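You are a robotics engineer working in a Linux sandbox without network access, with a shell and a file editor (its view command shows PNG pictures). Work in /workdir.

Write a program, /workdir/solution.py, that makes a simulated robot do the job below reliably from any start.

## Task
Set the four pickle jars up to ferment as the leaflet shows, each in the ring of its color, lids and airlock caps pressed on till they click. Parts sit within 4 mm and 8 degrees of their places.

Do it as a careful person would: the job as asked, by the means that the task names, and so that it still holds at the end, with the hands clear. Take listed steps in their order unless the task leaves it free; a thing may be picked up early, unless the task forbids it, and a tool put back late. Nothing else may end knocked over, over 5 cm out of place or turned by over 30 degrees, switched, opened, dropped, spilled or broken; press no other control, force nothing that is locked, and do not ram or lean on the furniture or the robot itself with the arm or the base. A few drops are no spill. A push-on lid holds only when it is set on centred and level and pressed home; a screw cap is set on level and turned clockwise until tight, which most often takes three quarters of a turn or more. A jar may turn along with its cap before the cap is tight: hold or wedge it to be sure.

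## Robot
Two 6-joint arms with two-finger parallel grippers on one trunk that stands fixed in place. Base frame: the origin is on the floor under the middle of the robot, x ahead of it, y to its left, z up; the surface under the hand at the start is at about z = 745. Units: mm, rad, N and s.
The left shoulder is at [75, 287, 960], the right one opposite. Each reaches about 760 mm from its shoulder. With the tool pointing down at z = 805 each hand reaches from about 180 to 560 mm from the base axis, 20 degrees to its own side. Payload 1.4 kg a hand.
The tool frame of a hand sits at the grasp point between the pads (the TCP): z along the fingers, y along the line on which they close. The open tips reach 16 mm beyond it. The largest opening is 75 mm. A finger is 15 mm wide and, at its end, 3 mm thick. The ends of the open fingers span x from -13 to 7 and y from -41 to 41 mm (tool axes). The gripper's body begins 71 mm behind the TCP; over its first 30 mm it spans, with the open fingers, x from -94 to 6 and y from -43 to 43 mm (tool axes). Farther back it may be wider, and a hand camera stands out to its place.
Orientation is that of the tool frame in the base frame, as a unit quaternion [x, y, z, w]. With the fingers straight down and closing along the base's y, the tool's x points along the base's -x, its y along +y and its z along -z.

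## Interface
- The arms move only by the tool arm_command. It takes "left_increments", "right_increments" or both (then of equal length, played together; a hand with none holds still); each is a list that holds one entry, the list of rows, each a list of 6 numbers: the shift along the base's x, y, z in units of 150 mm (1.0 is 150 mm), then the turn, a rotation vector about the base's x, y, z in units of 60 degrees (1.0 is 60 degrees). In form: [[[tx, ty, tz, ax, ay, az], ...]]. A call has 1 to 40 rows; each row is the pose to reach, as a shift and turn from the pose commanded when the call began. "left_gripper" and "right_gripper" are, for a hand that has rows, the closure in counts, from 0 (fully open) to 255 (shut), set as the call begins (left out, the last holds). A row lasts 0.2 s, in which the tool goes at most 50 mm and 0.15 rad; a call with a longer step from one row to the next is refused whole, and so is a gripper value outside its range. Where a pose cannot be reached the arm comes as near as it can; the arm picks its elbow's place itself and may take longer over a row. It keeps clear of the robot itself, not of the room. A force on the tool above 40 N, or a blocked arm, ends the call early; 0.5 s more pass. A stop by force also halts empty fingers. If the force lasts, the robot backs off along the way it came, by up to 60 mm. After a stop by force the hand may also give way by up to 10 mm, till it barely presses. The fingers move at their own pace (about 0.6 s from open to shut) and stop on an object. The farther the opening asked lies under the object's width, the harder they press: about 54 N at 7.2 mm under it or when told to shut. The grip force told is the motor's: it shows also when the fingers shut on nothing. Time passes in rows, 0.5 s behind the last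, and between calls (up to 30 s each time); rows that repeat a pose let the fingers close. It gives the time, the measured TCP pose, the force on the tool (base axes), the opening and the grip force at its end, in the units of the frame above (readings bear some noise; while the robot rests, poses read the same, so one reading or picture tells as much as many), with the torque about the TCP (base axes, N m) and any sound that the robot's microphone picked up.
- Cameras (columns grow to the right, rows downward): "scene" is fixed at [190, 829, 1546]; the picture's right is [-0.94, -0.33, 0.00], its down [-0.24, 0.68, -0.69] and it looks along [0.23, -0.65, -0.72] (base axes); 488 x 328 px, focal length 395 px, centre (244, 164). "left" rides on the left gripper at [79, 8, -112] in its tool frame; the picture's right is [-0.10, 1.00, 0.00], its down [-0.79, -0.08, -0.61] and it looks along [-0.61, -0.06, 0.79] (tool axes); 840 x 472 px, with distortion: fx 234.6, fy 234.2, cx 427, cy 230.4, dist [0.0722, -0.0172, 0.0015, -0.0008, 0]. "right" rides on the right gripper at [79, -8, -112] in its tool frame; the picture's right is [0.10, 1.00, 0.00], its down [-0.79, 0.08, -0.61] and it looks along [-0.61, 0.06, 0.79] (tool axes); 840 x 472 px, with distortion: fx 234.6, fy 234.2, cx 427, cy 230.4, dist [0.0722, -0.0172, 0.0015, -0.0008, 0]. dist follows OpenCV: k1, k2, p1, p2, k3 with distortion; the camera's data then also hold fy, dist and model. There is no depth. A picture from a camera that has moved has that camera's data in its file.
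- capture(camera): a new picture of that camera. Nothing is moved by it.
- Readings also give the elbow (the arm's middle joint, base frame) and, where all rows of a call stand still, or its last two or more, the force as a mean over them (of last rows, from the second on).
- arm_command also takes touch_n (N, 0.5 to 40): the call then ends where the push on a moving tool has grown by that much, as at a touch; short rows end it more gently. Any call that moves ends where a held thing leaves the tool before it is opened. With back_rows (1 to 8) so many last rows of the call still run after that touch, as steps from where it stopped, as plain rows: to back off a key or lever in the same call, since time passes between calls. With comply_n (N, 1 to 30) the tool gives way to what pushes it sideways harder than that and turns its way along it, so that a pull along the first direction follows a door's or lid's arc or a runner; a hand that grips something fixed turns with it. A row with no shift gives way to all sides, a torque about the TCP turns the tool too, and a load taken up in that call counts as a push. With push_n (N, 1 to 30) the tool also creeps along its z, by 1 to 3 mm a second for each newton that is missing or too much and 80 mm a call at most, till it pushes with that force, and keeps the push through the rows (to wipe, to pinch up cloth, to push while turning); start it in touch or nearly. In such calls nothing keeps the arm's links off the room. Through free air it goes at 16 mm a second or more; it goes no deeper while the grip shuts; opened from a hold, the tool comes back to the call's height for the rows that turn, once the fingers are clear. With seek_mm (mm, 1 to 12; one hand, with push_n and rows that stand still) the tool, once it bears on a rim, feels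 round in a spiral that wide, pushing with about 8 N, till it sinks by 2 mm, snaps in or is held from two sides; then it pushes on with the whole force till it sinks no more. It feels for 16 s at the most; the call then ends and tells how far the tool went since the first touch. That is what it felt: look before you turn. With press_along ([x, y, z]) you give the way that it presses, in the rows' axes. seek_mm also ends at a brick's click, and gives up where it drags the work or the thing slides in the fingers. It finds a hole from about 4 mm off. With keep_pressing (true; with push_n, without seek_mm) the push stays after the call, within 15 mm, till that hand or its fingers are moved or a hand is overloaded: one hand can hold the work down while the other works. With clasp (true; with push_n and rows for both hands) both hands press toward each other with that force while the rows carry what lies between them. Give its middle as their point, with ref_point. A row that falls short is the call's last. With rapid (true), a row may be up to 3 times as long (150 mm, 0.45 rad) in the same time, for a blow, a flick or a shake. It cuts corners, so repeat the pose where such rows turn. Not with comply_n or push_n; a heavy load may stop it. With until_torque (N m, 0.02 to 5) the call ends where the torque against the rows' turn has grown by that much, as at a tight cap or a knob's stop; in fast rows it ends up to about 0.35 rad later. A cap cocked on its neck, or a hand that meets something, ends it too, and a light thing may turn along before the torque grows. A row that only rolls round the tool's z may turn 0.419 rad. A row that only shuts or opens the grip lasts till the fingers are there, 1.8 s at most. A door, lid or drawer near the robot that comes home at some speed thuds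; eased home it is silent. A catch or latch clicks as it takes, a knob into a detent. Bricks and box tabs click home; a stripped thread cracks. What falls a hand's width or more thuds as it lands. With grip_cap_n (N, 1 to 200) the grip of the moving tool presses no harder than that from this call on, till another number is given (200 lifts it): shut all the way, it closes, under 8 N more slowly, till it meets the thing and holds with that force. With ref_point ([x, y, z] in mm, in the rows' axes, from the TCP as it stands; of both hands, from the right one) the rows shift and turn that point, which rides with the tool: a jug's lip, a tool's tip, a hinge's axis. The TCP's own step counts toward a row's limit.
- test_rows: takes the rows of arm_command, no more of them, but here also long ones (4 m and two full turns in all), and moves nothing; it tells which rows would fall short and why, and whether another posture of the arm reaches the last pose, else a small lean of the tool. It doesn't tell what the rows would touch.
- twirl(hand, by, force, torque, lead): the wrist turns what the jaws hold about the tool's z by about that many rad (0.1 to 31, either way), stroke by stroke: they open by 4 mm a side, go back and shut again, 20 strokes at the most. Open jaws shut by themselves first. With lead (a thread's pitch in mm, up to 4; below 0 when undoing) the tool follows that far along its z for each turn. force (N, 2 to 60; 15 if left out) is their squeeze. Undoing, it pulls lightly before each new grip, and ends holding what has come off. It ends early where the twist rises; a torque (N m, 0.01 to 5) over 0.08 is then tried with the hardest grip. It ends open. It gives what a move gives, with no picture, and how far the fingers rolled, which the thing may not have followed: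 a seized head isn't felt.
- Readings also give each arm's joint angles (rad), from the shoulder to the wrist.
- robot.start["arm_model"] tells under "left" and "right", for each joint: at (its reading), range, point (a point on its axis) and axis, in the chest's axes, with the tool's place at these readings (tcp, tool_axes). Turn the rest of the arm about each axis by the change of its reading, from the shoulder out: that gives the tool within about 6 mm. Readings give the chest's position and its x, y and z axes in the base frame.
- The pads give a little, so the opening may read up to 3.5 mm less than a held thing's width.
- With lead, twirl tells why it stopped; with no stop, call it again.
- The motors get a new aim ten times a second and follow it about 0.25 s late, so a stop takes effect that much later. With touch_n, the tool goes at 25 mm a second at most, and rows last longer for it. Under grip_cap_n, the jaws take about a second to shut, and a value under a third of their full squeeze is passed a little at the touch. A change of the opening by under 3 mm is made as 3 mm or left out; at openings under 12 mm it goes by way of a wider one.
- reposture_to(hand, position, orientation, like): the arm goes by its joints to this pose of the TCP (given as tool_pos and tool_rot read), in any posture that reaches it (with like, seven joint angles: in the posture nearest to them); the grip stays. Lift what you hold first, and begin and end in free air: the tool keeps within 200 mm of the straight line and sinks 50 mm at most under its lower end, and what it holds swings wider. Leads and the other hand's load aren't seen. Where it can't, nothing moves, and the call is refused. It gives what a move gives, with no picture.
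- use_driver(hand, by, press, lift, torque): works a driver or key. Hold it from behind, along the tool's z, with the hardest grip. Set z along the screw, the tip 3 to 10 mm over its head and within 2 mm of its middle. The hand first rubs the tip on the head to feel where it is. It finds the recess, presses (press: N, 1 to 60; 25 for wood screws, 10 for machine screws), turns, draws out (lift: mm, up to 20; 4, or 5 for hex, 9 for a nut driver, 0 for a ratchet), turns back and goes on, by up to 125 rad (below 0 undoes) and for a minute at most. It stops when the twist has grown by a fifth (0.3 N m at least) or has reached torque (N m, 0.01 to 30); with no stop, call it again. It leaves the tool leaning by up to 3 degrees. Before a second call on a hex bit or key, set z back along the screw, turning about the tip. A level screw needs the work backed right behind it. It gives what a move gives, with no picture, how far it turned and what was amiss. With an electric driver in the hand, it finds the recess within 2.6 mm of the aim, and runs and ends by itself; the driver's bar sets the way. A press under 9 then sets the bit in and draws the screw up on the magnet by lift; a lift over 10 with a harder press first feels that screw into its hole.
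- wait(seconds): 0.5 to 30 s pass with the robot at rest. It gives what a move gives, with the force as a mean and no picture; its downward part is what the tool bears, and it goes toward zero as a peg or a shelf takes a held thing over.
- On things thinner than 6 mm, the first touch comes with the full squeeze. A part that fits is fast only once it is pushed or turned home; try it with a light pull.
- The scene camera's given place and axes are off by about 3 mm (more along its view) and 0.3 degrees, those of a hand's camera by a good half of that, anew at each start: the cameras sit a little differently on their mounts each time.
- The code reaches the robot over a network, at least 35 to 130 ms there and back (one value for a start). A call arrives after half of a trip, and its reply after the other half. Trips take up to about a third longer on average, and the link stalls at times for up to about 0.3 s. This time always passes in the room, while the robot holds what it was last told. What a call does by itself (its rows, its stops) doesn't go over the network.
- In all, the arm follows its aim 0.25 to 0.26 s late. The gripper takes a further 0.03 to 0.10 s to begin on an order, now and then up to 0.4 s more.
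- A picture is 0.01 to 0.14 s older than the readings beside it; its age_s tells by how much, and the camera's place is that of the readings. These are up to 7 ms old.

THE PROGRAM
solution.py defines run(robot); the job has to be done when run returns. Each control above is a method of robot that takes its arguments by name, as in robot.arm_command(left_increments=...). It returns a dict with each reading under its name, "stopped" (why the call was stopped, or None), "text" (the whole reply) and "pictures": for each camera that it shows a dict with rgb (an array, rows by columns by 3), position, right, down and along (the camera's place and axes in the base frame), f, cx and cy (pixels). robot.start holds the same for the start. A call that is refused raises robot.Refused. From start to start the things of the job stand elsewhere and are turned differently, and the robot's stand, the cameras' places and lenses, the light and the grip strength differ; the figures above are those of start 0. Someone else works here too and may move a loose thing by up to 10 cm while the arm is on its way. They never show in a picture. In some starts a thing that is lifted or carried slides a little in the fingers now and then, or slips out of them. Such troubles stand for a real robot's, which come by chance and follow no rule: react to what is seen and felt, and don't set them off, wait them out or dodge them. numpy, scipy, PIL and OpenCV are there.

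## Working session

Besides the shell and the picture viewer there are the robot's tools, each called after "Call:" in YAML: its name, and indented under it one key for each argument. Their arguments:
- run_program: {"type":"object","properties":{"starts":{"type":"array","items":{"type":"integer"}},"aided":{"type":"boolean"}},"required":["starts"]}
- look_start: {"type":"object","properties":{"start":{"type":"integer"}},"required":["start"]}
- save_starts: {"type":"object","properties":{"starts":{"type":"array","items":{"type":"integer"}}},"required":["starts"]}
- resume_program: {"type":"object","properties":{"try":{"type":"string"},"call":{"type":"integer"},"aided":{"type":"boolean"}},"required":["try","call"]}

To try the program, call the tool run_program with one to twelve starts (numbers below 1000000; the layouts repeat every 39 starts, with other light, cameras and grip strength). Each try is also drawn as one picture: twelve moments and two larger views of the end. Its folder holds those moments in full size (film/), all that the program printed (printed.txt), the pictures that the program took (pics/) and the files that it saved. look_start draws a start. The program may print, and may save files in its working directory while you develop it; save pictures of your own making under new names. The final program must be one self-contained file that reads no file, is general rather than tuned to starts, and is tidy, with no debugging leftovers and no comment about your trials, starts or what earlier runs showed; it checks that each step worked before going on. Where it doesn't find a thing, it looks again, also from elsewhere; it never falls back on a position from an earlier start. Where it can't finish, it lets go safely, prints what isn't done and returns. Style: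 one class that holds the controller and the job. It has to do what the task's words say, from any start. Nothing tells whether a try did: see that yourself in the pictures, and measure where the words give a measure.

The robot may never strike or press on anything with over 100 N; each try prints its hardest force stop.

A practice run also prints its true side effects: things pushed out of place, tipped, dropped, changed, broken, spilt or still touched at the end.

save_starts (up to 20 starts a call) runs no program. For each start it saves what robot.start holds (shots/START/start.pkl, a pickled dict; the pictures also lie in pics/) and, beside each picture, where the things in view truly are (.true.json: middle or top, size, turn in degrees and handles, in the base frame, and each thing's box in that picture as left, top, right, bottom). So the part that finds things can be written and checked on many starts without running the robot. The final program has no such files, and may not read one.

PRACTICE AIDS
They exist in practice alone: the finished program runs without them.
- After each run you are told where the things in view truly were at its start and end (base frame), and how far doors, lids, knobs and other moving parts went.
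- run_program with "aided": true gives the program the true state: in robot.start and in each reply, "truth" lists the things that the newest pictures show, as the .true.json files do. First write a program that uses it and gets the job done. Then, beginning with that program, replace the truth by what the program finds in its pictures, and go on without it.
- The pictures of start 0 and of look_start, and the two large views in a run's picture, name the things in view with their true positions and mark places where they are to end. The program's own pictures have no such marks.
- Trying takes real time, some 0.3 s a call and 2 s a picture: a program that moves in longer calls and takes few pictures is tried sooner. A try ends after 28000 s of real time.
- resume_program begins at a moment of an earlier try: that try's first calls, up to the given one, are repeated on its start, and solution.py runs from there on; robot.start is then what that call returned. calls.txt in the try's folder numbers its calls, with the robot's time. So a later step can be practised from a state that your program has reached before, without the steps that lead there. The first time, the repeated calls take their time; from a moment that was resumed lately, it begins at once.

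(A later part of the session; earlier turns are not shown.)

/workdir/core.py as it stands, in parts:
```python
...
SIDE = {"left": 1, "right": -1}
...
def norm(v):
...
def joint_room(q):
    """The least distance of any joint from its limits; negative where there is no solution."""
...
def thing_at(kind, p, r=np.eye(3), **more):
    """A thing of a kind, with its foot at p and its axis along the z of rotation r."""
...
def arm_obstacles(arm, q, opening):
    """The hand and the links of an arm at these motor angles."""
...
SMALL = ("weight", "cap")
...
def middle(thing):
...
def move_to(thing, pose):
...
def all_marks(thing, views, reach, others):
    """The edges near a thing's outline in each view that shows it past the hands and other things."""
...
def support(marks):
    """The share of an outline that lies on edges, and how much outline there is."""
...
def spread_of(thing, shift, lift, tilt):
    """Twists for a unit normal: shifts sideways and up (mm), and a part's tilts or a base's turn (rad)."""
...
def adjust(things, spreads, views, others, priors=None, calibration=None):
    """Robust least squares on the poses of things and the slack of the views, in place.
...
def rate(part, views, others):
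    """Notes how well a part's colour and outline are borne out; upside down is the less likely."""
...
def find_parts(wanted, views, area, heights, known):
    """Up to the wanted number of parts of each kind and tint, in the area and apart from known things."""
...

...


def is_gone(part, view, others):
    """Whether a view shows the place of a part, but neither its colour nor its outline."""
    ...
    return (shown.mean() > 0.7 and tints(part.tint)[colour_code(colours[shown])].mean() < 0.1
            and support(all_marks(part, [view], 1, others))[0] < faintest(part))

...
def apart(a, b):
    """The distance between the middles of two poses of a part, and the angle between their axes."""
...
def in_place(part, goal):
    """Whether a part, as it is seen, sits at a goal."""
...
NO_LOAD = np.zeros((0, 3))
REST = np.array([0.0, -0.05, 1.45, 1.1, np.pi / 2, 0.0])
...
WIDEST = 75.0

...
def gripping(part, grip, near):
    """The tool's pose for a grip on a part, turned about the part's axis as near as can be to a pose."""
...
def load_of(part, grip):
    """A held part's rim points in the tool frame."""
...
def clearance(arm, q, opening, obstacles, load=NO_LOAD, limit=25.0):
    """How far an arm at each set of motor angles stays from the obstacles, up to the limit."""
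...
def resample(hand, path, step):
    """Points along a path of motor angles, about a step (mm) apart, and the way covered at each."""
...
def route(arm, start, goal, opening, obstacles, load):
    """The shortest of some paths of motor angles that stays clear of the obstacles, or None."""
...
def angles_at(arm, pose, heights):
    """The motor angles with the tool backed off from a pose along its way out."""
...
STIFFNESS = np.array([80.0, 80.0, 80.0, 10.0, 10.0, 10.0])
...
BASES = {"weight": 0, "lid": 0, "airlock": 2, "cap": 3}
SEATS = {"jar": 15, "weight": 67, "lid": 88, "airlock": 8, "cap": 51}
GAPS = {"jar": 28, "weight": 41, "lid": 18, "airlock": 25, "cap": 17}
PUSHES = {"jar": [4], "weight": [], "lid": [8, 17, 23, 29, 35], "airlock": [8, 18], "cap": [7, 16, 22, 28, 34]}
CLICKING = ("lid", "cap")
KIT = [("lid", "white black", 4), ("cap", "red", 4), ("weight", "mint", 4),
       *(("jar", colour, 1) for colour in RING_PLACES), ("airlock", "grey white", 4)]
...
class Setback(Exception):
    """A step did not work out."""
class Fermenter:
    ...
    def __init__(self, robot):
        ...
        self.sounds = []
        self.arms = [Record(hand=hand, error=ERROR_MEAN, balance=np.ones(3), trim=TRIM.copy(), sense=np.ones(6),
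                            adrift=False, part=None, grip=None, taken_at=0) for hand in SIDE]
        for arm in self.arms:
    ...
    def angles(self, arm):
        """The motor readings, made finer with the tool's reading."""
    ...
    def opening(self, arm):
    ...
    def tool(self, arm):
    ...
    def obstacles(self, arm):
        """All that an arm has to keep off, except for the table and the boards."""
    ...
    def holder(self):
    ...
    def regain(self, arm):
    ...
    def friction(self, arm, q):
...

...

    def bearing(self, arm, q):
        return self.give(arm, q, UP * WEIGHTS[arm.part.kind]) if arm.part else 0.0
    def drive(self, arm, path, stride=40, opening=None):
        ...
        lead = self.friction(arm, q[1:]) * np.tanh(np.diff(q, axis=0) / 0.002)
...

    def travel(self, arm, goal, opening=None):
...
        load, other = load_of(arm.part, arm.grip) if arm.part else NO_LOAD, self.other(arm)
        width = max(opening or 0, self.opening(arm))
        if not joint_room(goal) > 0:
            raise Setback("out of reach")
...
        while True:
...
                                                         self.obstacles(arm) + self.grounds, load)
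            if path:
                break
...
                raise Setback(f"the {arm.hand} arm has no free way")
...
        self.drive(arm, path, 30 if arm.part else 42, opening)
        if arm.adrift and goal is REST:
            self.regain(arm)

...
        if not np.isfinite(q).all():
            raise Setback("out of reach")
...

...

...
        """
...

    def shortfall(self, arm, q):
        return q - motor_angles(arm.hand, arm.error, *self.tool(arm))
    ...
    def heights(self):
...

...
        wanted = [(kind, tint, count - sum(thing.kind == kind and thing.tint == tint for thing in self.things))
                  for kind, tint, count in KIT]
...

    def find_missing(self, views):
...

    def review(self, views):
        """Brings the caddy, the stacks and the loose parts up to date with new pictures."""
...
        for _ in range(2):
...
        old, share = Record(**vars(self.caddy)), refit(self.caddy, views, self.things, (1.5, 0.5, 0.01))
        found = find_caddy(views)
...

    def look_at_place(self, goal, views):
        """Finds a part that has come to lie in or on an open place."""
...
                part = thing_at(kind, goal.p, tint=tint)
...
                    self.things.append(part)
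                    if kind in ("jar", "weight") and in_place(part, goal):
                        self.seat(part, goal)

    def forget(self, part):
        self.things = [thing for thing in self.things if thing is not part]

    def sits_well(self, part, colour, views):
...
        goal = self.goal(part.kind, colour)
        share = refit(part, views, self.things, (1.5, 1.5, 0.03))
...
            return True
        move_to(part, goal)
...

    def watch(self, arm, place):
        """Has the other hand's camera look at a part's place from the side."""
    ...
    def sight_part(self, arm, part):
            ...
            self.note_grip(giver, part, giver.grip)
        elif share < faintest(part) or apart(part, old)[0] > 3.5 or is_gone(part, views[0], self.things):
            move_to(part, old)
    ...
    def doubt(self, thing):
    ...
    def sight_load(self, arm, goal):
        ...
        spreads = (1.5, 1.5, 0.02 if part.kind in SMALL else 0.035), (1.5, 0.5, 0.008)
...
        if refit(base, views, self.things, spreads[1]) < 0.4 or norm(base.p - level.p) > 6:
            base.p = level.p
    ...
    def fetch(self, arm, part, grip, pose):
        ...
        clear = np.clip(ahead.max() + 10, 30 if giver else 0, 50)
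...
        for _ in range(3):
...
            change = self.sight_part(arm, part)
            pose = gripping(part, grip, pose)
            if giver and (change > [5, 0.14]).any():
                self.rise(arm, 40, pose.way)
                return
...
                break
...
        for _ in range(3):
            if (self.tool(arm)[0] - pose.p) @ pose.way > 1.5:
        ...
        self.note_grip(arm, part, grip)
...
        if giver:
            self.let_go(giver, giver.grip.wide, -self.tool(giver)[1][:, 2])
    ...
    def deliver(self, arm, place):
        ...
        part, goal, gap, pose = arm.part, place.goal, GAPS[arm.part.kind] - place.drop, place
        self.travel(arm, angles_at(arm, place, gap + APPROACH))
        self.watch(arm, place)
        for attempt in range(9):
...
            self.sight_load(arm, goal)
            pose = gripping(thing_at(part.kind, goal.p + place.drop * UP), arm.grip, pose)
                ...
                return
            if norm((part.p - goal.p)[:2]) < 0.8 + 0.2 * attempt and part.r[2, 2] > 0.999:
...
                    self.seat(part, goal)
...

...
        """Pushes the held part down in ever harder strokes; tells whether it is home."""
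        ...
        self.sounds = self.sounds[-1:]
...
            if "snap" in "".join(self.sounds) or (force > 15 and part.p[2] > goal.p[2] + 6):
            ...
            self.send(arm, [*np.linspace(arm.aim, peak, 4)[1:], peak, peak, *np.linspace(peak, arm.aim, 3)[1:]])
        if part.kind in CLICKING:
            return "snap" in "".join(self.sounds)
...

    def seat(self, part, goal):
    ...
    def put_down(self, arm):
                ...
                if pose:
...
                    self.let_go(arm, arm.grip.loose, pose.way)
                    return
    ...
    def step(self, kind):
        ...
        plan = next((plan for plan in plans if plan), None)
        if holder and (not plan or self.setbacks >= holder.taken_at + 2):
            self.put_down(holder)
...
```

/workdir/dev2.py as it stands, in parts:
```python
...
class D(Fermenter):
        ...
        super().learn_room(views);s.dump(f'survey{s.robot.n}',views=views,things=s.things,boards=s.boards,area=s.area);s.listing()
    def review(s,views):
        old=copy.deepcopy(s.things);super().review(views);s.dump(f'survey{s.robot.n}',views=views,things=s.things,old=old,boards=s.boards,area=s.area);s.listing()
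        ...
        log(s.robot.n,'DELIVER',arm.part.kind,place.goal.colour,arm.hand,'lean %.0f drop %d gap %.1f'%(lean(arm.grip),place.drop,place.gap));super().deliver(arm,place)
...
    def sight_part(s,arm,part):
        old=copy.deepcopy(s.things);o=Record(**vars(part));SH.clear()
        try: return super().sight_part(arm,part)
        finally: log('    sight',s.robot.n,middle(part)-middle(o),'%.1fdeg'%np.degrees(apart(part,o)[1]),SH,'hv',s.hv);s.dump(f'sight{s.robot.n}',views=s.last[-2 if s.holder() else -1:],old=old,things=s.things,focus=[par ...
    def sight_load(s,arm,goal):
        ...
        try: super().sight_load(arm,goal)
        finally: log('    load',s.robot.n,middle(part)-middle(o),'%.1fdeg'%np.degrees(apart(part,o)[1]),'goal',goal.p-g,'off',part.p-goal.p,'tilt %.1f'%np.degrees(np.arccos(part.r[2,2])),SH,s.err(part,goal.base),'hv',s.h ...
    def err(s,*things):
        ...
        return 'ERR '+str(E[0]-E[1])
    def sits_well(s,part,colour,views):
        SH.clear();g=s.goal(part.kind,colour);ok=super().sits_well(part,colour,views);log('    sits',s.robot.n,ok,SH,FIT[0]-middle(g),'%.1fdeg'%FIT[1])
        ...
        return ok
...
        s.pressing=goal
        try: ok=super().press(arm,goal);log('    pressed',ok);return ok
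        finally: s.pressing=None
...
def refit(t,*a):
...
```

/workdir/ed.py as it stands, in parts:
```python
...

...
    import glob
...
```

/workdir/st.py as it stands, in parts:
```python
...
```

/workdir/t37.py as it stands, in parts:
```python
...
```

```bash
cd /workdir
python3 - <<'E'
from ed import sub
import re
def cut(f,a,b,new):
    import glob
    p=glob.glob(f'/workdir/src/{f}*')[0];s=open(p).read();i=s.index(a);j=s.index(b,i);open(p,'w').write(s[:i]+new+s[j:])
open('/workdir/ed.py','a').write('''
def cut(f,a,b,new):
    import glob
    p=glob.glob(f'/workdir/src/{f}*')[0];s=open(p).read();assert s.count(a)==1,(a,s.count(a));i=s.index(a);j=s.index(b,i);open(p,'w').write(s[:i]+new+s[j:])
''')
sub('70_control','RUN_UP = np.array([0.01, 0.012, 0.012, 0.02, 0.025, 0.025])','''RUN_UP = np.array([0.012, 0.025, 0.02, 0.025, 0.025, 0.025])
TRIM = np.array([[0, -0.008, -0.004, -0.006, -0.001, -0.004], [0, -0.007, 0.004, 0.004, 0.001, 0.004]])
APPROACH = 22''')
sub('70_control','''balance=np.ones(3), trim=np.zeros(6), adrift=False,
                            part=None, grip=None) for hand in SIDE]''','''balance=np.ones(3), trim=TRIM.copy(), sense=np.ones(6),
                            adrift=False, part=None, grip=None) for hand in SIDE]''')
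sub('70_control','''        self.send(arm, q[1:] + lead + self.bearing(arm, q[-1]), opening)
''','''        aims = q[1:] + lead + self.bearing(arm, q[-1])
        self.send(arm, [*aims, aims[-1], aims[-1]], opening)
''')
sub('70_control','''    def bearing(self''','''    def trim_index(self, arm):
        return (arm.sense > 0).astype(int), np.arange(6)

    def bearing(self''')
cut('70_control','    def travel(','    def shortfall(','''    def travel(self, arm, goal, opening=None):
        """Goes through free air to these motor angles; the other arm makes way as far as it has to."""
        load, other = load_of(arm.part, arm.grip) if arm.part else NO_LOAD, self.other(arm)
        width = max(opening or 0, self.opening(arm))
        if not joint_room(goal) > 0:
            raise Setback("out of reach")
        retreats = [] if other.part or goal is REST or goal is ASIDE else [REST, ASIDE]
        while True:
            room = clearance(arm, goal[None], width, arm_obstacles(other, self.angles(other), WIDEST), load)[0]
            path = (room > 22 or not retreats) and route(arm, self.angles(arm), goal, width,
                                                         self.obstacles(arm) + self.grounds, load)
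            if path:
                break
            if not retreats:
                raise Setback(f"the {arm.hand} arm has no free way")
            self.travel(other, retreats.pop(0))
        self.drive(arm, path, 30 if arm.part else 42, opening)
        if arm.adrift and goal is REST:
            self.regain(arm)

    def glide(self, arm, q):
        """The aims that take each joint through these angles in its present sense."""
        if not np.isfinite(q).all():
            raise Setback("out of reach")
        aims = q + arm.sense * self.friction(arm, q[-1]) + self.bearing(arm, q[-1]) + arm.trim[self.trim_index(arm)]
        return [*aims, aims[-1]]

    def hover(self, arm, pose, height):
        """Comes down to a height over a tool pose, along its way in.

        Every joint takes a run-up, so that its friction repeats and the arm's trim can learn it.
        """
        left = np.linspace(1, 0, 14)**1.6
        q, here = angles_at(arm, pose, height + APPROACH * left), self.angles(arm)
        arm.sense = np.where(q[-1] - q[0] < -0.004, -1, 1)
        q -= np.outer(left, arm.sense * np.maximum(RUN_UP - np.abs(q[-1] - q[0]), 0))
        down = self.glide(arm, q)
        up = (resample(arm.hand, [here, q[0]], 14)[0][1:] + self.bearing(arm, here)
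              + self.friction(arm, here) * np.tanh((q[0] - here) / 0.004))
        self.send(arm, [*up, up[-1], *down])
        arm.trim[self.trim_index(arm)] += 0.7 * np.clip(self.shortfall(arm, q[-1]), -0.012, 0.012)
        arm.trim = np.clip(arm.trim, TRIM - 0.018, TRIM + 0.018)

    def descend(self, arm, pose, top, stop):
        """Goes on down from a hover."""
        q = angles_at(arm, pose, stop + (top - stop) * np.linspace(1, 0, 7 + int((top - stop) / 4))**1.3)
        arm.sense = np.where(np.abs(q[-1] - q[0]) > 0.004, np.sign(q[-1] - q[0]), arm.sense)
        self.send(arm, self.glide(arm, q))

''')
sub('60_plan','WIDEST = 75.0','ASIDE = REST - [0.9, 0, 0, 0, 0, 0]\nWIDEST = 75.0')
sub('70_control','"weight": 40, "lid": 18','"weight": 41, "lid": 18')
# acts
sub('85_act','''        self.travel(arm, angles_at(arm, pose, clear + 22), grip.wide)
        arm.trim = np.zeros(6)
        for _ in range(3):
            arm.trim = arm.trim + self.glide(arm, pose, clear + 22, clear)
            change = self.sight_part(arm, part)
            pose = gripping(part, grip, pose)
''','''        self.travel(arm, angles_at(arm, pose, clear + APPROACH), grip.wide)
        for _ in range(3):
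            self.hover(arm, pose, clear)
            change = self.sight_part(arm, part)
            pose = gripping(part, grip, pose)
''')
sub('85_act','''            if change[0] < 1.5 and not giver:
                break
        self.glide(arm, pose, clear + 22, 0)
''','''            if change[0] < 1.5 and norm(np.cross(self.tool(arm)[0] - pose.p, pose.way)) < 2:
                break
        self.descend(arm, pose, clear, 0)
''')
sub('85_act','''        part.doubts = 0
        if giver:''','''        part.doubts, arm.taken_at = 0, self.setbacks
        if giver:''')
sub('85_act','''angles_at(arm, place, gap + 22))
        self.watch(arm, place)
        arm.trim = np.zeros(6)
        for attempt in range(9):
            arm.trim = arm.trim + (0.7 if attempt else 1) * self.glide(arm, pose, gap + 22, gap)
''','''angles_at(arm, place, gap + APPROACH))
        self.watch(arm, place)
        for attempt in range(9):
            self.hover(arm, pose, gap)
''')
sub('85_act','''< 1 + 0.25 * attempt and part.r[2, 2] > 0.999:
                self.glide(arm, pose, gap + 22, 0 if place.drop else -5)
                if self.press(arm, goal, place.drop):''','''< 0.8 + 0.2 * attempt and part.r[2, 2] > 0.999:
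                self.descend(arm, pose, gap, -1 if part.kind == "weight" else -5)
                if self.press(arm, goal):''')
sub('85_act','def press(self, arm, goal, drop):','def press(self, arm, goal):')
sub('85_act','for force in [] if drop else PUSHES[part.kind]:','for force in PUSHES[part.kind]:')
sub('85_act','''        return "snap" in "".join(self.sounds) if part.kind in CLICKING else part.p[2] < goal.p[2] + drop + 3.5
''','''        if part.kind in CLICKING:
            return "snap" in "".join(self.sounds)
        return part.p[2] < goal.p[2] + (17 if part.kind == "weight" else 3.5)
''')
sub('85_act','''                    self.travel(arm, angles_at(arm, pose, 30))
                    arm.trim = np.zeros(6)
                    self.glide(arm, pose, 30, -3)
''','''                    self.travel(arm, angles_at(arm, pose, 12 + APPROACH))
                    self.hover(arm, pose, 12)
                    self.descend(arm, pose, 12, -3)
''')
sub('85_act','self.setbacks % 3 == 2','self.setbacks >= holder.taken_at + 2')
sub('70_control','adrift=False, part=None, grip=None)','adrift=False, part=None, grip=None, taken_at=0)')
# looking
sub('75_look','''        old, share = Record(**vars(self.caddy)), refit(''','''        known = [thing for thing in self.things + self.boards if all(thing is not arm.part for arm in self.arms)]
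        for _ in range(2):
            adjust(known, [spread_of(thing, 0.1, 0.1, 0.001) for thing in known], views, [])
        old, share = Record(**vars(self.caddy)), refit(''')
cut('75_look','    def look_at_place(','    def forget(','''    def look_at_place(self, goal, views):
        """Finds a part that has come to lie in or on an open place."""
        for kind, tint, count in self.missing():
            if kind == goal.kind and (kind != "jar" or tint == goal.colour):
                part = thing_at(kind, goal.p, tint=tint)
                share = refit(part, views, self.things, (2, 2, 0.06))
                if rate(part, views, [self.caddy]).match > 0.25 and share > faintest(part) + 0.04:
                    self.things.append(part)
                    if kind in ("jar", "weight") and in_place(part, goal):
                        self.seat(part, goal)

''')
cut('75_look','    def find_missing(','    def review(','''    def missing(self):
        wanted = [(kind, tint, count - sum(thing.kind == kind and thing.tint == tint for thing in self.things))
                  for kind, tint, count in KIT]
        return [each for each in wanted if each[2] > 0]

    def find_missing(self, views):
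        self.things += find_parts(self.missing(), views, self.area, self.heights(), self.things + self.boards)

''')
cut('75_look','    def sits_well(','    def watch(','''    def sits_well(self, part, colour, views):
        """Whether the top part of a stack is in its place: it is, unless the views clearly tell otherwise."""
        goal = self.goal(part.kind, colour)
        share = refit(part, views, self.things, (1.5, 1.5, 0.03))
        if share > faintest(part) and in_place(part, goal):
            part.p, part.r, part.doubts = np.r_[middle(part)[:2], goal.p[2]], np.eye(3), 0
            return True
        move_to(part, goal)
        unclear = share < faintest(part) + 0.1 and not part.doubts and rate(part, views, []).match > 0.2
        return unclear or part.kind in CLICKING

''')
sub('75_look','''        if shares[0] < 0.4:
            self.doubt(part)
''','')
sub('75_look','''        shares = [refit(thing, views, self.things, spread) for thing, spread in zip((part, base), spreads)]
        if shares[1] < 0.4 or''','''        refit(part, views, self.things, spreads[0])
        if refit(base, views, self.things, spreads[1]) < 0.4 or''')
sub('75_look','elif share < 0.43 or apart','elif share < faintest(part) or apart')
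sub('50_find','''def is_gone(''','''def faintest(part):
    """The least share of its outline on edges at which a part counts as seen."""
    return 0.28 if part.kind in SMALL else 0.42


def is_gone(''')
sub('50_find','support(all_marks(part, [view], 1, others))[0] < 0.42)','support(all_marks(part, [view], 1, others))[0] < faintest(part))')
E
python3 - <<'E'
s=open('/workdir/dev2.py').read()
a=s.index('    def glide(');b=s.index('    def sight_part(')
s=s[:a]+'''    def hover(s,arm,pose,h):
        super().hover(arm,pose,h);s.hv=s.tool(arm)[0]-pose.p-h*pose.way
    def descend(s,arm,pose,top,stop):
        super().descend(arm,pose,top,stop)
        log('    down miss',s.tool(arm)[0]-pose.p,'F',np.array(s.reading[arm.hand+'_ft_force']),'trim',arm.trim[s.trim_index(arm)]*1000,arm.sense.astype(int))
'''+s[b:]
s=s.replace("def press(s,arm,goal,drop):","def press(s,arm,goal):").replace("super().press(arm,goal,drop)","super().press(arm,goal)")
s=s.replace("np.degrees(apart(part,o)[1]),SH);","np.degrees(apart(part,o)[1]),SH,'hv',s.hv);").replace("SH,s.err(part,goal.base))","SH,s.err(part,goal.base),'hv',s.hv)")
open('/workdir/dev2.py','w').write(s)
E
python3 build.py; cat > solution.py <<'E'
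import sys; sys.path.insert(0,'/workdir')
import dev2
def run(robot): dev2.go(robot)
E
python3 -c "import core"; cat build.py
```

```text
import glob,sys
parts=sorted(glob.glob('/workdir/src/*.py'))
txt=''.join(open(p).read() for p in parts)
open('/workdir/core.py','w').write(txt)
if 'final' in sys.argv: open('/workdir/solution.py','w').write(txt)
```

```bash
cd /workdir; python3 - <<'E'
from ed import sub
sub('75_look','part.p, part.r, part.doubts = np.r_[middle(part)[:2], goal.p[2]], np.eye(3), 0','part.p, part.r = np.r_[middle(part)[:2], goal.p[2]], np.eye(3)')
E
python3 build.py; df -h /workdir | tail -1; du -sh runs
```

```text
/dev/vda        252G  6.3G   75G   8% /
4.4G	runs
```

Call:
run_program:
  starts: [57,62,43,61,66]
  aided: true

```text
start 57: the program ran to its end; ended at 1248 s after 569 calls; force stops 0; side effects: none; picture: runs/027_start57/film.png
truly, at the start (base frame, mm): fermenting caddy middle [463.0, 120.0, 762.0], turned -83.0 degrees; cucumber pickle jar middle [583.0, 387.0, 804.0], turned -134.0 degrees; pickling weight middle [453.0, 412.0, 768.0], turned 117.0 degrees; airlock middle [627.0, -348.0, 775.0], turned 170.0 degrees; carrot pickle jar middle [479.0, 495.0, 804.0], turned -102.0 degrees; pickling weight middle [531.0, 289.0, 768.0], turned 179.0 degrees; airlock middle [516.0, -332.0, 775.0], turned 25.0 degrees; cabbage pickle jar middle [569.0, 499.0, 804.0], turned -82.0 degrees; pickling weight middle [353.0, 510.0, 768.0], turned 5.0 degrees; airlock middle [392.0, -237.0, 785.0], turned -63.0 degrees; lemon pickle jar middle [378.0, 328.0, 804.0], turned 14.0 degrees; pickling weight middle [348.0, 404.0, 768.0], turned 8.0 degrees; airlock middle [352.0, -354.0, 775.0], turned 24.0 degrees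; fermenting lid middle [587.0, -98.0, 768.0], turned 25.0 degrees; airlock cap middle [331.0, -83.0, 761.0], turned -144.0 degrees; fermenting lid middle [560.0, -190.0, 768.0], turned -90.0 degrees
truly, at the end (base frame, mm): fermenting caddy middle [464.0, 120.0, 762.0], turned -83.0 degrees; cucumber pickle jar middle [508.0, 175.0, 809.0], turned -164.0 degrees; pickling weight middle [419.0, 64.0, 839.0], turned 69.0 degrees; airlock middle [419.0, 65.0, 886.0], turned -141.0 degrees; carrot pickle jar middle [520.0, 76.0, 809.0], turned -152.0 degrees; pickling weight middle [508.0, 174.0, 839.0], turned 168.0 degrees; airlock middle [520.0, 76.0, 886.0], turned 75.0 degrees; cabbage pickle jar middle [408.0, 164.0, 809.0], turned -122.0 degrees; pickling weight middle [408.0, 163.0, 839.0], turned -55.0 degrees; airlock middle [508.0, 175.0, 886.0], turned -24.0 degrees; lemon pickle jar middle [419.0, 65.0, 809.0], turned -16.0 degrees; pickling weight middle [520.0, 77.0, 839.0], turned -43.0 degrees; airlock middle [408.0, 165.0, 886.0], turned 83.0 degrees; fermenting lid middle [520.0, 76.0, 861.0], turned 45.0 degrees; airlock cap middle [408.0, 165.0, 913.0], turned -104.0 degrees; fermenting lid middle [419.0, 65.0, 861.0], turned -51.0 degrees
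Setback: the cap does not show where it was
END [5, 5, 5, 5] calls 569 t 1248 cpu 89

start 62: the program ran to its end; ended at 1467 s after 654 calls; force stops 0; side effects: none; picture: runs/027_start62/film.png
truly, at the start (base frame, mm): fermenting caddy middle [501.0, 49.0, 762.0], turned -94.0 degrees; cucumber pickle jar middle [670.0, 332.0, 801.0], turned -147.0 degrees; pickling weight middle [506.0, 298.0, 768.0], turned -85.0 degrees; airlock middle [643.0, -306.0, 785.0], turned 112.0 degrees; carrot pickle jar middle [490.0, 527.0, 775.0], turned 5.0 degrees; pickling weight middle [535.0, 209.0, 768.0], turned 32.0 degrees; airlock middle [587.0, -329.0, 785.0], turned -162.0 degrees; cabbage pickle jar middle [584.0, 478.0, 801.0], turned -172.0 degrees; pickling weight middle [576.0, 288.0, 768.0], turned -1.0 degrees; airlock middle [527.0, -381.0, 775.0], turned -91.0 degrees; lemon pickle jar middle [631.0, 214.0, 804.0], turned -76.0 degrees; pickling weight middle [384.0, 310.0, 768.0], turned -8.0 degrees; airlock middle [626.0, -390.0, 775.0], turned -51.0 degrees; fermenting lid middle [679.0, -145.0, 764.0], turned -45.0 degrees; airlock cap middle [398.0, -172.0, 761.0], turned 109.0 degrees; fermenting lid middle [610.0, -240.0, 768.0], turned -90.0 degrees
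truly, at the end (base frame, mm): fermenting caddy middle [502.0, 49.0, 762.0], turned -94.0 degrees; cucumber pickle jar middle [555.0, 95.0, 809.0], turned -177.0 degrees; pickling weight middle [450.0, 1.0, 839.0], turned -126.0 degrees; airlock middle [448.0, 3.0, 886.0], turned 142.0 degrees; carrot pickle jar middle [548.0, -5.0, 809.0], turned -71.0 degrees; pickling weight middle [556.0, 94.0, 839.0], turned 23.0 degrees; airlock middle [555.0, 95.0, 886.0], turned -143.0 degrees; cabbage pickle jar middle [456.0, 102.0, 809.0], turned 109.0 degrees; pickling weight middle [457.0, 102.0, 839.0], turned -33.0 degrees; airlock middle [456.0, 102.0, 886.0], turned -30.0 degrees; lemon pickle jar middle [448.0, 2.0, 809.0], turned -106.0 degrees; pickling weight middle [548.0, -6.0, 839.0], turned -39.0 degrees; airlock middle [548.0, -5.0, 886.0], turned -11.0 degrees; fermenting lid middle [448.0, 2.0, 861.0], turned -17.0 degrees; airlock cap middle [555.0, 95.0, 913.0], turned 149.0 degrees; fermenting lid middle [456.0, 102.0, 861.0], turned -52.0 degrees
Setback: no jar is to be seen within reach
Setback: stopped in row 8 (right hand): the arm was blocked; the commanded pose is now the measured one
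END [5, 5, 5, 5] calls 654 t 1467 cpu 105

start 43: the program ran to its end; ended at 1710 s after 811 calls; force stops 0; side effects: pj cap3 is still touched; picture: runs/027_start43/film.png
truly, at the start (base frame, mm): fermenting caddy middle [464.0, -108.0, 762.0], turned -160.0 degrees; cucumber pickle jar middle [570.0, 196.0, 804.0], turned -30.0 degrees; pickling weight middle [470.0, 190.0, 768.0], turned -90.0 degrees; airlock middle [590.0, -554.0, 775.0], turned 58.0 degrees; carrot pickle jar middle [464.0, 315.0, 804.0], turned -156.0 degrees; pickling weight middle [421.0, 66.0, 768.0], turned 120.0 degrees; airlock middle [347.0, -556.0, 775.0], turned 131.0 degrees; cabbage pickle jar middle [578.0, 343.0, 800.0], turned 147.0 degrees; pickling weight middle [328.0, 335.0, 765.0], turned 68.0 degrees; airlock middle [316.0, -475.0, 775.0], turned 1.0 degrees; lemon pickle jar middle [346.0, 104.0, 804.0], turned 91.0 degrees; pickling weight middle [341.0, 213.0, 768.0], turned 174.0 degrees; airlock middle [458.0, -634.0, 760.0], turned -43.0 degrees; fermenting lid middle [603.0, -291.0, 768.0], turned -174.0 degrees; airlock cap middle [365.0, -280.0, 761.0], turned -90.0 degrees; fermenting lid middle [585.0, -395.0, 768.0], turned -23.0 degrees
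truly, at the end (base frame, mm): fermenting caddy middle [464.0, -108.0, 762.0], turned -160.0 degrees; cucumber pickle jar middle [529.0, -137.0, 809.0], turned -62.0 degrees; pickling weight middle [494.0, -42.0, 839.0], turned -112.0 degrees; airlock middle [400.0, -78.0, 886.0], turned 117.0 degrees; carrot pickle jar middle [435.0, -172.0, 809.0], turned 153.0 degrees; pickling weight middle [530.0, -137.0, 839.0], turned 92.0 degrees; airlock middle [493.0, -44.0, 886.0], turned -159.0 degrees; cabbage pickle jar middle [494.0, -43.0, 809.0], turned 54.0 degrees; pickling weight middle [399.0, -79.0, 839.0], turned -59.0 degrees; airlock middle [530.0, -137.0, 886.0], turned 52.0 degrees; lemon pickle jar middle [400.0, -78.0, 809.0], turned 62.0 degrees; pickling weight middle [436.0, -172.0, 839.0], turned 133.0 degrees; airlock middle [435.0, -172.0, 886.0], turned 9.0 degrees; fermenting lid middle [435.0, -172.0, 861.0], turned -154.0 degrees; airlock cap middle [493.0, -44.0, 913.0], turned -60.0 degrees; fermenting lid middle [494.0, -43.0, 861.0], turned 16.0 degrees
Setback: the jar does not show in its place
Setback: the weight does not show where it was
Setback: stopped in row 8 (right hand): the arm was blocked; the commanded pose is now the measured one
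Setback: the cap does not go into its place
Setback: there is no room to put the cap down
Setback: there is no room to put the cap down
Setback: there is no room to put the cap down
Setback: there is no room to put the cap down
Setback: there is no room to put the cap down
Setback: there is no room to put the cap down
Setback: there is no room to put the cap down
Not done in the green ring: cap
Not done in the orange ring: cap
Not done in the yellow ring: cap
END [4, 4, 5, 4] calls 811 t 1710 cpu 134

start 61: the program ran to its end; ended at 1338 s after 620 calls; force stops 0; side effects: none; picture: runs/027_start61/film.png
truly, at the start (base frame, mm): fermenting caddy middle [536.0, -25.0, 762.0], turned -87.0 degrees; cucumber pickle jar middle [671.0, 258.0, 800.0], turned -43.0 degrees; pickling weight middle [510.0, 252.0, 768.0], turned -88.0 degrees; airlock middle [644.0, -553.0, 760.0], turned -153.0 degrees; carrot pickle jar middle [507.0, 342.0, 804.0], turned -103.0 degrees; pickling weight middle [419.0, 174.0, 768.0], turned -12.0 degrees; airlock middle [583.0, -493.0, 760.0], turned -123.0 degrees; cabbage pickle jar middle [602.0, 372.0, 804.0], turned 180.0 degrees; pickling weight middle [377.0, 337.0, 768.0], turned 157.0 degrees; airlock middle [382.0, -435.0, 785.0], turned 48.0 degrees; lemon pickle jar middle [643.0, 161.0, 804.0], turned -33.0 degrees; pickling weight middle [420.0, 249.0, 768.0], turned -88.0 degrees; airlock middle [414.0, -495.0, 775.0], turned 49.0 degrees; fermenting lid middle [670.0, -238.0, 766.0], turned -42.0 degrees; airlock cap middle [415.0, -230.0, 761.0], turned -90.0 degrees; fermenting lid middle [664.0, -354.0, 767.0], turned 41.0 degrees
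truly, at the end (base frame, mm): fermenting caddy middle [536.0, -25.0, 762.0], turned -87.0 degrees; cucumber pickle jar middle [585.0, 28.0, 809.0], turned -61.0 degrees; pickling weight middle [482.0, 22.0, 839.0], turned -118.0 degrees; airlock middle [483.0, 22.0, 886.0], turned -152.0 degrees; carrot pickle jar middle [589.0, -73.0, 809.0], turned -142.0 degrees; pickling weight middle [589.0, -72.0, 839.0], turned -43.0 degrees; airlock middle [490.0, -78.0, 886.0], turned -111.0 degrees; cabbage pickle jar middle [483.0, 22.0, 809.0], turned 140.0 degrees; pickling weight middle [490.0, -80.0, 839.0], turned 108.0 degrees; airlock middle [584.0, 28.0, 886.0], turned 97.0 degrees; lemon pickle jar middle [490.0, -78.0, 809.0], turned -63.0 degrees; pickling weight middle [584.0, 26.0, 839.0], turned -107.0 degrees; airlock middle [588.0, -73.0, 886.0], turned 97.0 degrees; fermenting lid middle [490.0, -78.0, 861.0], turned -11.0 degrees; airlock cap middle [584.0, 28.0, 913.0], turned -70.0 degrees; fermenting lid middle [483.0, 22.0, 861.0], turned 78.0 degrees
Setback: the airlock has to be taken anew
END [5, 5, 5, 5] calls 620 t 1338 cpu 90

start 66: the program ran to its end; ended at 1233 s after 553 calls; force stops 0; side effects: none; picture: runs/027_start66/film.png
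truly, at the start (base frame, mm): fermenting caddy middle [506.0, 0.0, 762.0], turned -89.0 degrees; cucumber pickle jar middle [626.0, 278.0, 804.0], turned -8.0 degrees; pickling weight middle [519.0, 247.0, 768.0], turned 80.0 degrees; airlock middle [691.0, -399.0, 775.0], turned -37.0 degrees; carrot pickle jar middle [482.0, 368.0, 804.0], turned 79.0 degrees; pickling weight middle [375.0, 146.0, 766.0], turned -2.0 degrees; airlock middle [564.0, -351.0, 785.0], turned 102.0 degrees; cabbage pickle jar middle [632.0, 418.0, 801.0], turned 151.0 degrees; pickling weight middle [400.0, 423.0, 765.0], turned 142.0 degrees; airlock middle [423.0, -336.0, 785.0], turned 91.0 degrees; lemon pickle jar middle [651.0, 169.0, 804.0], turned -154.0 degrees; pickling weight middle [439.0, 276.0, 768.0], turned -93.0 degrees; airlock middle [646.0, -499.0, 760.0], turned -179.0 degrees; fermenting lid middle [628.0, -172.0, 768.0], turned 125.0 degrees; airlock cap middle [435.0, -150.0, 759.0], turned -140.0 degrees; fermenting lid middle [610.0, -290.0, 768.0], turned -90.0 degrees
truly, at the end (base frame, mm): fermenting caddy middle [506.0, 0.0, 762.0], turned -89.0 degrees; cucumber pickle jar middle [554.0, 51.0, 809.0], turned -38.0 degrees; pickling weight middle [458.0, -51.0, 839.0], turned 50.0 degrees; airlock middle [456.0, 51.0, 886.0], turned 11.0 degrees; carrot pickle jar middle [556.0, -48.0, 809.0], turned 36.0 degrees; pickling weight middle [555.0, -49.0, 839.0], turned 13.0 degrees; airlock middle [556.0, -48.0, 886.0], turned 122.0 degrees; cabbage pickle jar middle [456.0, 50.0, 809.0], turned 79.0 degrees; pickling weight middle [455.0, 51.0, 839.0], turned 30.0 degrees; airlock middle [554.0, 51.0, 886.0], turned 132.0 degrees; lemon pickle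 jar middle [457.0, -51.0, 809.0], turned 176.0 degrees; pickling weight middle [555.0, 51.0, 839.0], turned -114.0 degrees; airlock middle [457.0, -50.0, 886.0], turned 175.0 degrees; fermenting lid middle [456.0, 50.0, 861.0], turned 153.0 degrees; airlock cap middle [457.0, -50.0, 913.0], turned 177.0 degrees; fermenting lid middle [457.0, -51.0, 861.0], turned -61.0 degrees
END [5, 5, 5, 5] calls 553 t 1232 cpu 80
```

View /workdir/runs/027_start66/film.png

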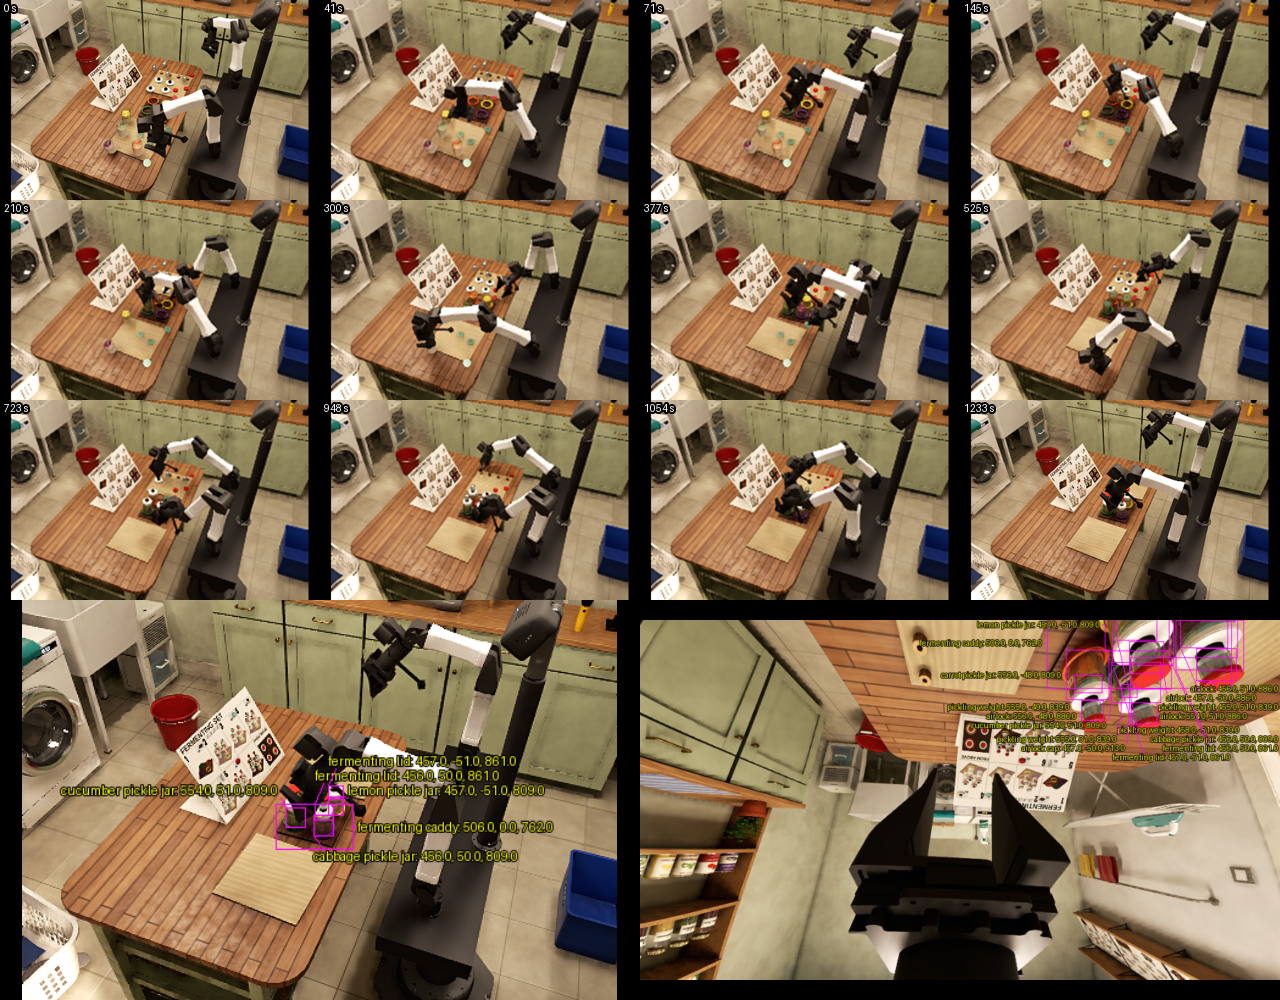

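```bash
cd /workdir; python3 st.py runs/027_start*; sed -n '/DELIVER cap/,$p' runs/027_start43/log.txt | grep -v "sits.*True" | cut -c1-170 | head -70
```

```text
jar ...+ ...+ ..+ ...+ ....+ ..+ ..+ ....+ ....+ .....+ ...+ ..+ ...+ ..+ ..+ ..+ ....+ ..+ ....+ ...+
weight ..+ ..+ ..+ ..+ .+ ...+ ..+ ..+ ....+ ...+ ..+ ...+ ...+ ..+ ...+ ......+ ...+ ..+ ...+ ..+
lid ..+ ...+ ...+ ..+ ..+ ..+ ..+ ..+ .X..+ ...+ ...+ ..+ .. . .+ ...+ ..+ ......+ ....+ ...+ ...+ ..+
airlock ...+ ..+ ...+ . ...+ ...+ ...+ ..+ ...+ ...+ .+ ..+ ...+ ..+ ...+ .+ ......+ ..+ ...+ ....+ ..+
cap ..+ . ..X.X. . .... ....X..X. . .X..X..X.X.X.X.X ... .. .+ ..+ ..+ ..+ . .+ ...+ .+ ...+ .+ ....+ ..+ ...+ ..+ ..+ ..+ ..+
528 DELIVER cap purple right lean 21 drop 0 gap 7.5
    load 534 [ 0.7  0.6 -1.4] 0.2deg goal [-0.7  0.9  0.1] off [ 3.  -0.1 15.4] tilt 0.3 [66, 48] ERR [ 0.  -0.1  0.4] hv [ 1.6  0.1 -0.2]
    load 537 [-0.2  0.   0.3] 1.1deg goal [-0.2  0.1  0. ] off [-0.1  0.5 18.7] tilt 1.2 [58, 49] ERR [-0.2 -0.5 -0.3] hv [-0.1  0.6  1.4]
    down miss [-0.7  0.5  3.6] F [8.6 4.6 3.5] trim [ 3.1 -5.7  6.1 -5.3  4.7  5.9] [ 1 -1  1 -1  1  1]
      push z+0.5 F [5.1 1.1 0.6] xy [-0.5 -0.4] tilt 1.4
    EXTRA 540 {'heard': 'snap'}
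      push z-0.7 F [ 0.2 -0.9 -1.7] xy [ 0.  -0.1] tilt 1.6
    pressed True
544 FETCH cap right [ 332.9 -373.6  761. ] tilt 1 lean 21 w36 h17 gap 14.0 t=1174 cpu=100
    sight 547 [0.7 0.5 0. ] 0.8deg [65] hv [-2.9  0.7 -1.6]
    sight 549 [0.1 0.2 0. ] 0.2deg [67] hv [ 0.2 -0.5 -0.7]
    down miss [-1.2  0.6 -0.7] F [-0.1 -1.9  4.8] trim [ 1.7 -6.6  3.7 -6.1  0.   5.1] [ 1  1  1 -1  1  1]
    width 34.8 grip [-1.   1.4 -0.9]
552 DELIVER cap green right lean 21 drop 0 gap 7.5
    load 557 [-3.3 -1.6  2.8] 3.1deg goal [ 2.   1.2 -0.1] off [-5.  -2.9 20.1] tilt 3.1 [44, 46] ? hv [ 0.5 -0.   0.2]
557 DELIVER cap green right lean 24 drop 0 gap 7.1
    load 561 [-2.1 -1.5  1.8] 1.1deg goal [-0.3  0.7 -0.1] off [-1.7 -2.5 18.9] tilt 1.2 [35, 47] ? hv [ 0.1 -0.2  0. ]
    load 564 [ 0.4 -0.2 -1. ] 0.4deg goal [-0.1 -0.6  0. ] off [ 0.2  0.3 16.2] tilt 0.4 [41, 47] ? hv [-0.4  0.1  0.3]
    down miss [ 0.9  1.1 13.6] F [8.3 0.7 6.5] trim [ 1.9 -6.2  6.  -7.5 -0.7  5.9] [ 1 -1  1 -1  1  1]
      push z+13.3 F [7.1 1.1 6.6] xy [1.4 1. ] tilt 1.9
    pressed False
    load 570 [-0.3 -0.7  0. ] 2.5deg goal [0.2 0.  0.2] off [-0.6 -0.8 16.1] tilt 2.5 [35, 46] ? hv [ 0.1  0.1 -0.8]
    down miss [11.9  3.5  8. ] F [ 5.3  1.8 11.1] trim [ 1.3 -6.6  5.6 -6.5 -2.5  3.9] [ 1  1  1 -1  1  1]
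      push z+6.6 F [1.9 0.  7.6] xy [9.9 2.3] tilt 2.6
    pressed False
    load 576 [ 0.5 -1.1 -1.2] 0.8deg goal [-0.5  0.4 -0.2] off [ 0.3 -1.2 14.3] tilt 0.9 [15, 46] ? hv [-0.7  0.4 -1.7]
    down miss [10.1  2.3  6.1] F [5.6 1.2 9. ] trim [ 0.8 -4.2 -2.8  0.4 -0.9  5.5] [ 1  1  1 -1  1  1]
      push z+5.8 F [-0.6 -1.7  6.9] xy [10.1  2.3] tilt 2.5
      push z-31.7 F [12.5  3.1  1. ] xy [-0.3 -3.7] tilt 2.9
      push z-35.2 F [ 6.6  1.4 -2.9] xy [ 7.3 -1.7] tilt 1.7
      push z-35.6 F [ 3.9  1.5 -2.7] xy [ 7.5 -1.7] tilt 1.7
    EXTRA 582 {'stopped': 'stopped in row 8 (right hand): the arm was blocked; the commanded pose is now the measured one'}
      push z-40.8 F [-0.8 -0.7  4.2] xy [ 9.1 -0.8] tilt 1.7
!! Setback: stopped in row 8 (right hand): the arm was blocked; the commanded pose is now the measured one
582 SURVEY 
WORLD 604 n 20 caddy [ 457.5 -116.4  744.6] [4, 4, 5, 4] c(396,-337,761;1|84/78) c(389,-314,1077;5|95/77) c(360,-440,761;1|89/76)
604 DELIVER cap green right lean 28 drop 0 gap 4.4
    load 609 [8.6 3.5 2.6] 2.1deg goal [-0.1  1.   0.4] off [10.7  3.8 19.1] tilt 2.4 [22, 48] ? hv [ 1.9  0.7 -0.1]
609 DELIVER cap green right lean 25 drop 0 gap 4.9
    load 613 [0.3 0.5 0.4] 0.7deg goal [-0.5  0.   0. ] off [ 0.9  0.6 19.2] tilt 0.7 [24, 46] ? hv [ 0.  -0.2  1.8]
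    load 616 [ 0.8  0.7 -0.7] 0.8deg goal [0.3 0.  0.1] off [ 1.5  1.8 18.6] tilt 0.7 [23, 47] ? hv [1.  0.7 2.4]
    load 619 [-0.3  1.5 -2.8] 0.2deg goal [0.1 0.  0.1] off [ 0.2  2.6 15.7] tilt 0.4 [22, 46] ? hv [0.6 0.7 1.5]
    load 622 [ 2.5 -0.3 -2.1] 1.1deg goal [-0.6 -0.1  0.1] off [ 1.8 -0.9 14.6] tilt 0.7 [20, 48] ? hv [-1.1 -1.1 -0.1]
622 DELIVER cap green right lean 24 drop 0 gap 6.3
    load 626 [ 3.   1.4 -2.6] 0.9deg goal [-0.5 -0.   0.1] off [ 1.6  1.5 14.6] tilt 1.1 [21, 50] ? hv [-1.5 -0.5  0.4]
    load 629 [ 0.1  1.4 -0.3] 0.3deg goal [-0.2  0.2 -0. ] off [ 0.3  1.  17.4] tilt 0.4 [22, 51] ? hv [ 0.2 -0.7  0.6]
    load 632 [-0.   0.1  0.1] 1.3deg goal [-0. -0.  0.] off [-0.2  1.8 17. ] tilt 1.2 [24, 52] ? hv [-0.1  1.1 -0.1]
    load 635 [-0.2 -0.3  0.2] 0.4deg goal [-0.3 -0.2  0.1] off [-0.   0.9 17.5] tilt 0.6 [23, 50] ? hv [-0.1  0.6  0.3]
    down miss [ 0.8  1.  10.3] F [7.9 2.4 6. ] trim [-1.3 -3.6  3.2 -2.2 -3.9  2.5] [ 1 -1  1 -1  1  1]
      push z+10.5 F [8.2 2.3 5.2] xy [0.6 0.4] tilt 1.6
    pressed False
    load 641 [-1.4  0.8  3. ] 0.8deg goal [ 0.4 -0.   0. ] off [-1.9  0.5 20.3] tilt 0.7 [21, 48] ? hv [ 0.1 -1.   0.4]
    load 644 [ 0.3 -0.8 -1.2] 1.0deg goal [0.4 0.3 0.1] off [-0.5  0.2 14.8] tilt 0.7 [25, 48] ? hv [-0.2  0.8 -0.8]
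    down miss [ 1.4  1.  11.6] F [9.4 1.7 7.1] trim [-0.2 -6.5  7.3 -6.8 -1.8  1.3] [ 1 -1  1 -1  1  1]
      push z+12.2 F [8.7 2.4 5.9] xy [1.5 1.1] tilt 2.1
    pressed False
    load 650 [ 1.  -1.3 -8.2] 2.2deg goal [-0.  -0.1  0.1] off [ 0.5 -1.3  8.1] tilt 2.4 [36, 45] ? hv [-0.3 -0.9 -0.5]
650 DELIVER cap green right lean 21 drop 0 gap 8.9
    load 655 [1.3 0.7 8.6] 1.1deg goal [0.2 0.1 0. ] off [ 1.5  2.  28. ] tilt 0.9 [29, 57] ? hv [0.7 0.6 2.3]
655 DELIVER cap green right lean 22 drop 0 gap 7.3
    load 659 [0.2 0.2 0.2] 0.3deg goal [ 0.  -0.1 -0. ] off [-0.   0.7 15.7] tilt 0.2 [30, 51] ? hv [ 0.1 -0.4 -1.5]
    down miss [-0.5  0.6 12.2] F [9.  2.1 7. ] trim [ 2.1 -7.3  9.3 -7.7  1.7  4.1] [ 1 -1  1 -1  1  1]
      push z+12.5 F [ 4.3 -0.1  5.2] xy [-0.3  0.9] tilt 1.8
    pressed False
    load 665 [-0.5 -0.5  0.1] 0.2deg goal [ 0.1 -0.2 -0.1] off [-2.1  0.6 16.9] tilt 0.2 [29, 51] ? hv [-1.2  0.1 -0.3]
    load 668 [ 0.5  0.2 -0.1] 0.4deg goal [0.2 0.1 0. ] off [ 0.5  0.7 17. ] tilt 0.7 [31, 50] ? hv [ 0.4 -0.1  0. ]
    down miss [-0.1  1.3 12.2] F [9.6 2.6 7.1] trim [ 1.5 -0.8 -2.5  1.2  0.8  3.2] [ 1 -1  1 -1  1  1]
      push z+12.6 F [6.  1.4 5.4] xy [-0.3  1.2] tilt 1.5
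    pressed False
    load 674 [ 0.1  0.3 -0. ] 0.4deg goal [-0.2  0.3 -0.1] off [-1.1  1.  15.9] tilt 0.4 [30, 50] ? hv [-1.1  0.1 -1.2]
```

```bash
cd /workdir; python3 t37.py 027_start43 534 557r 557 564 659 2>&1 | tail -3
```

```text
(no output)
```

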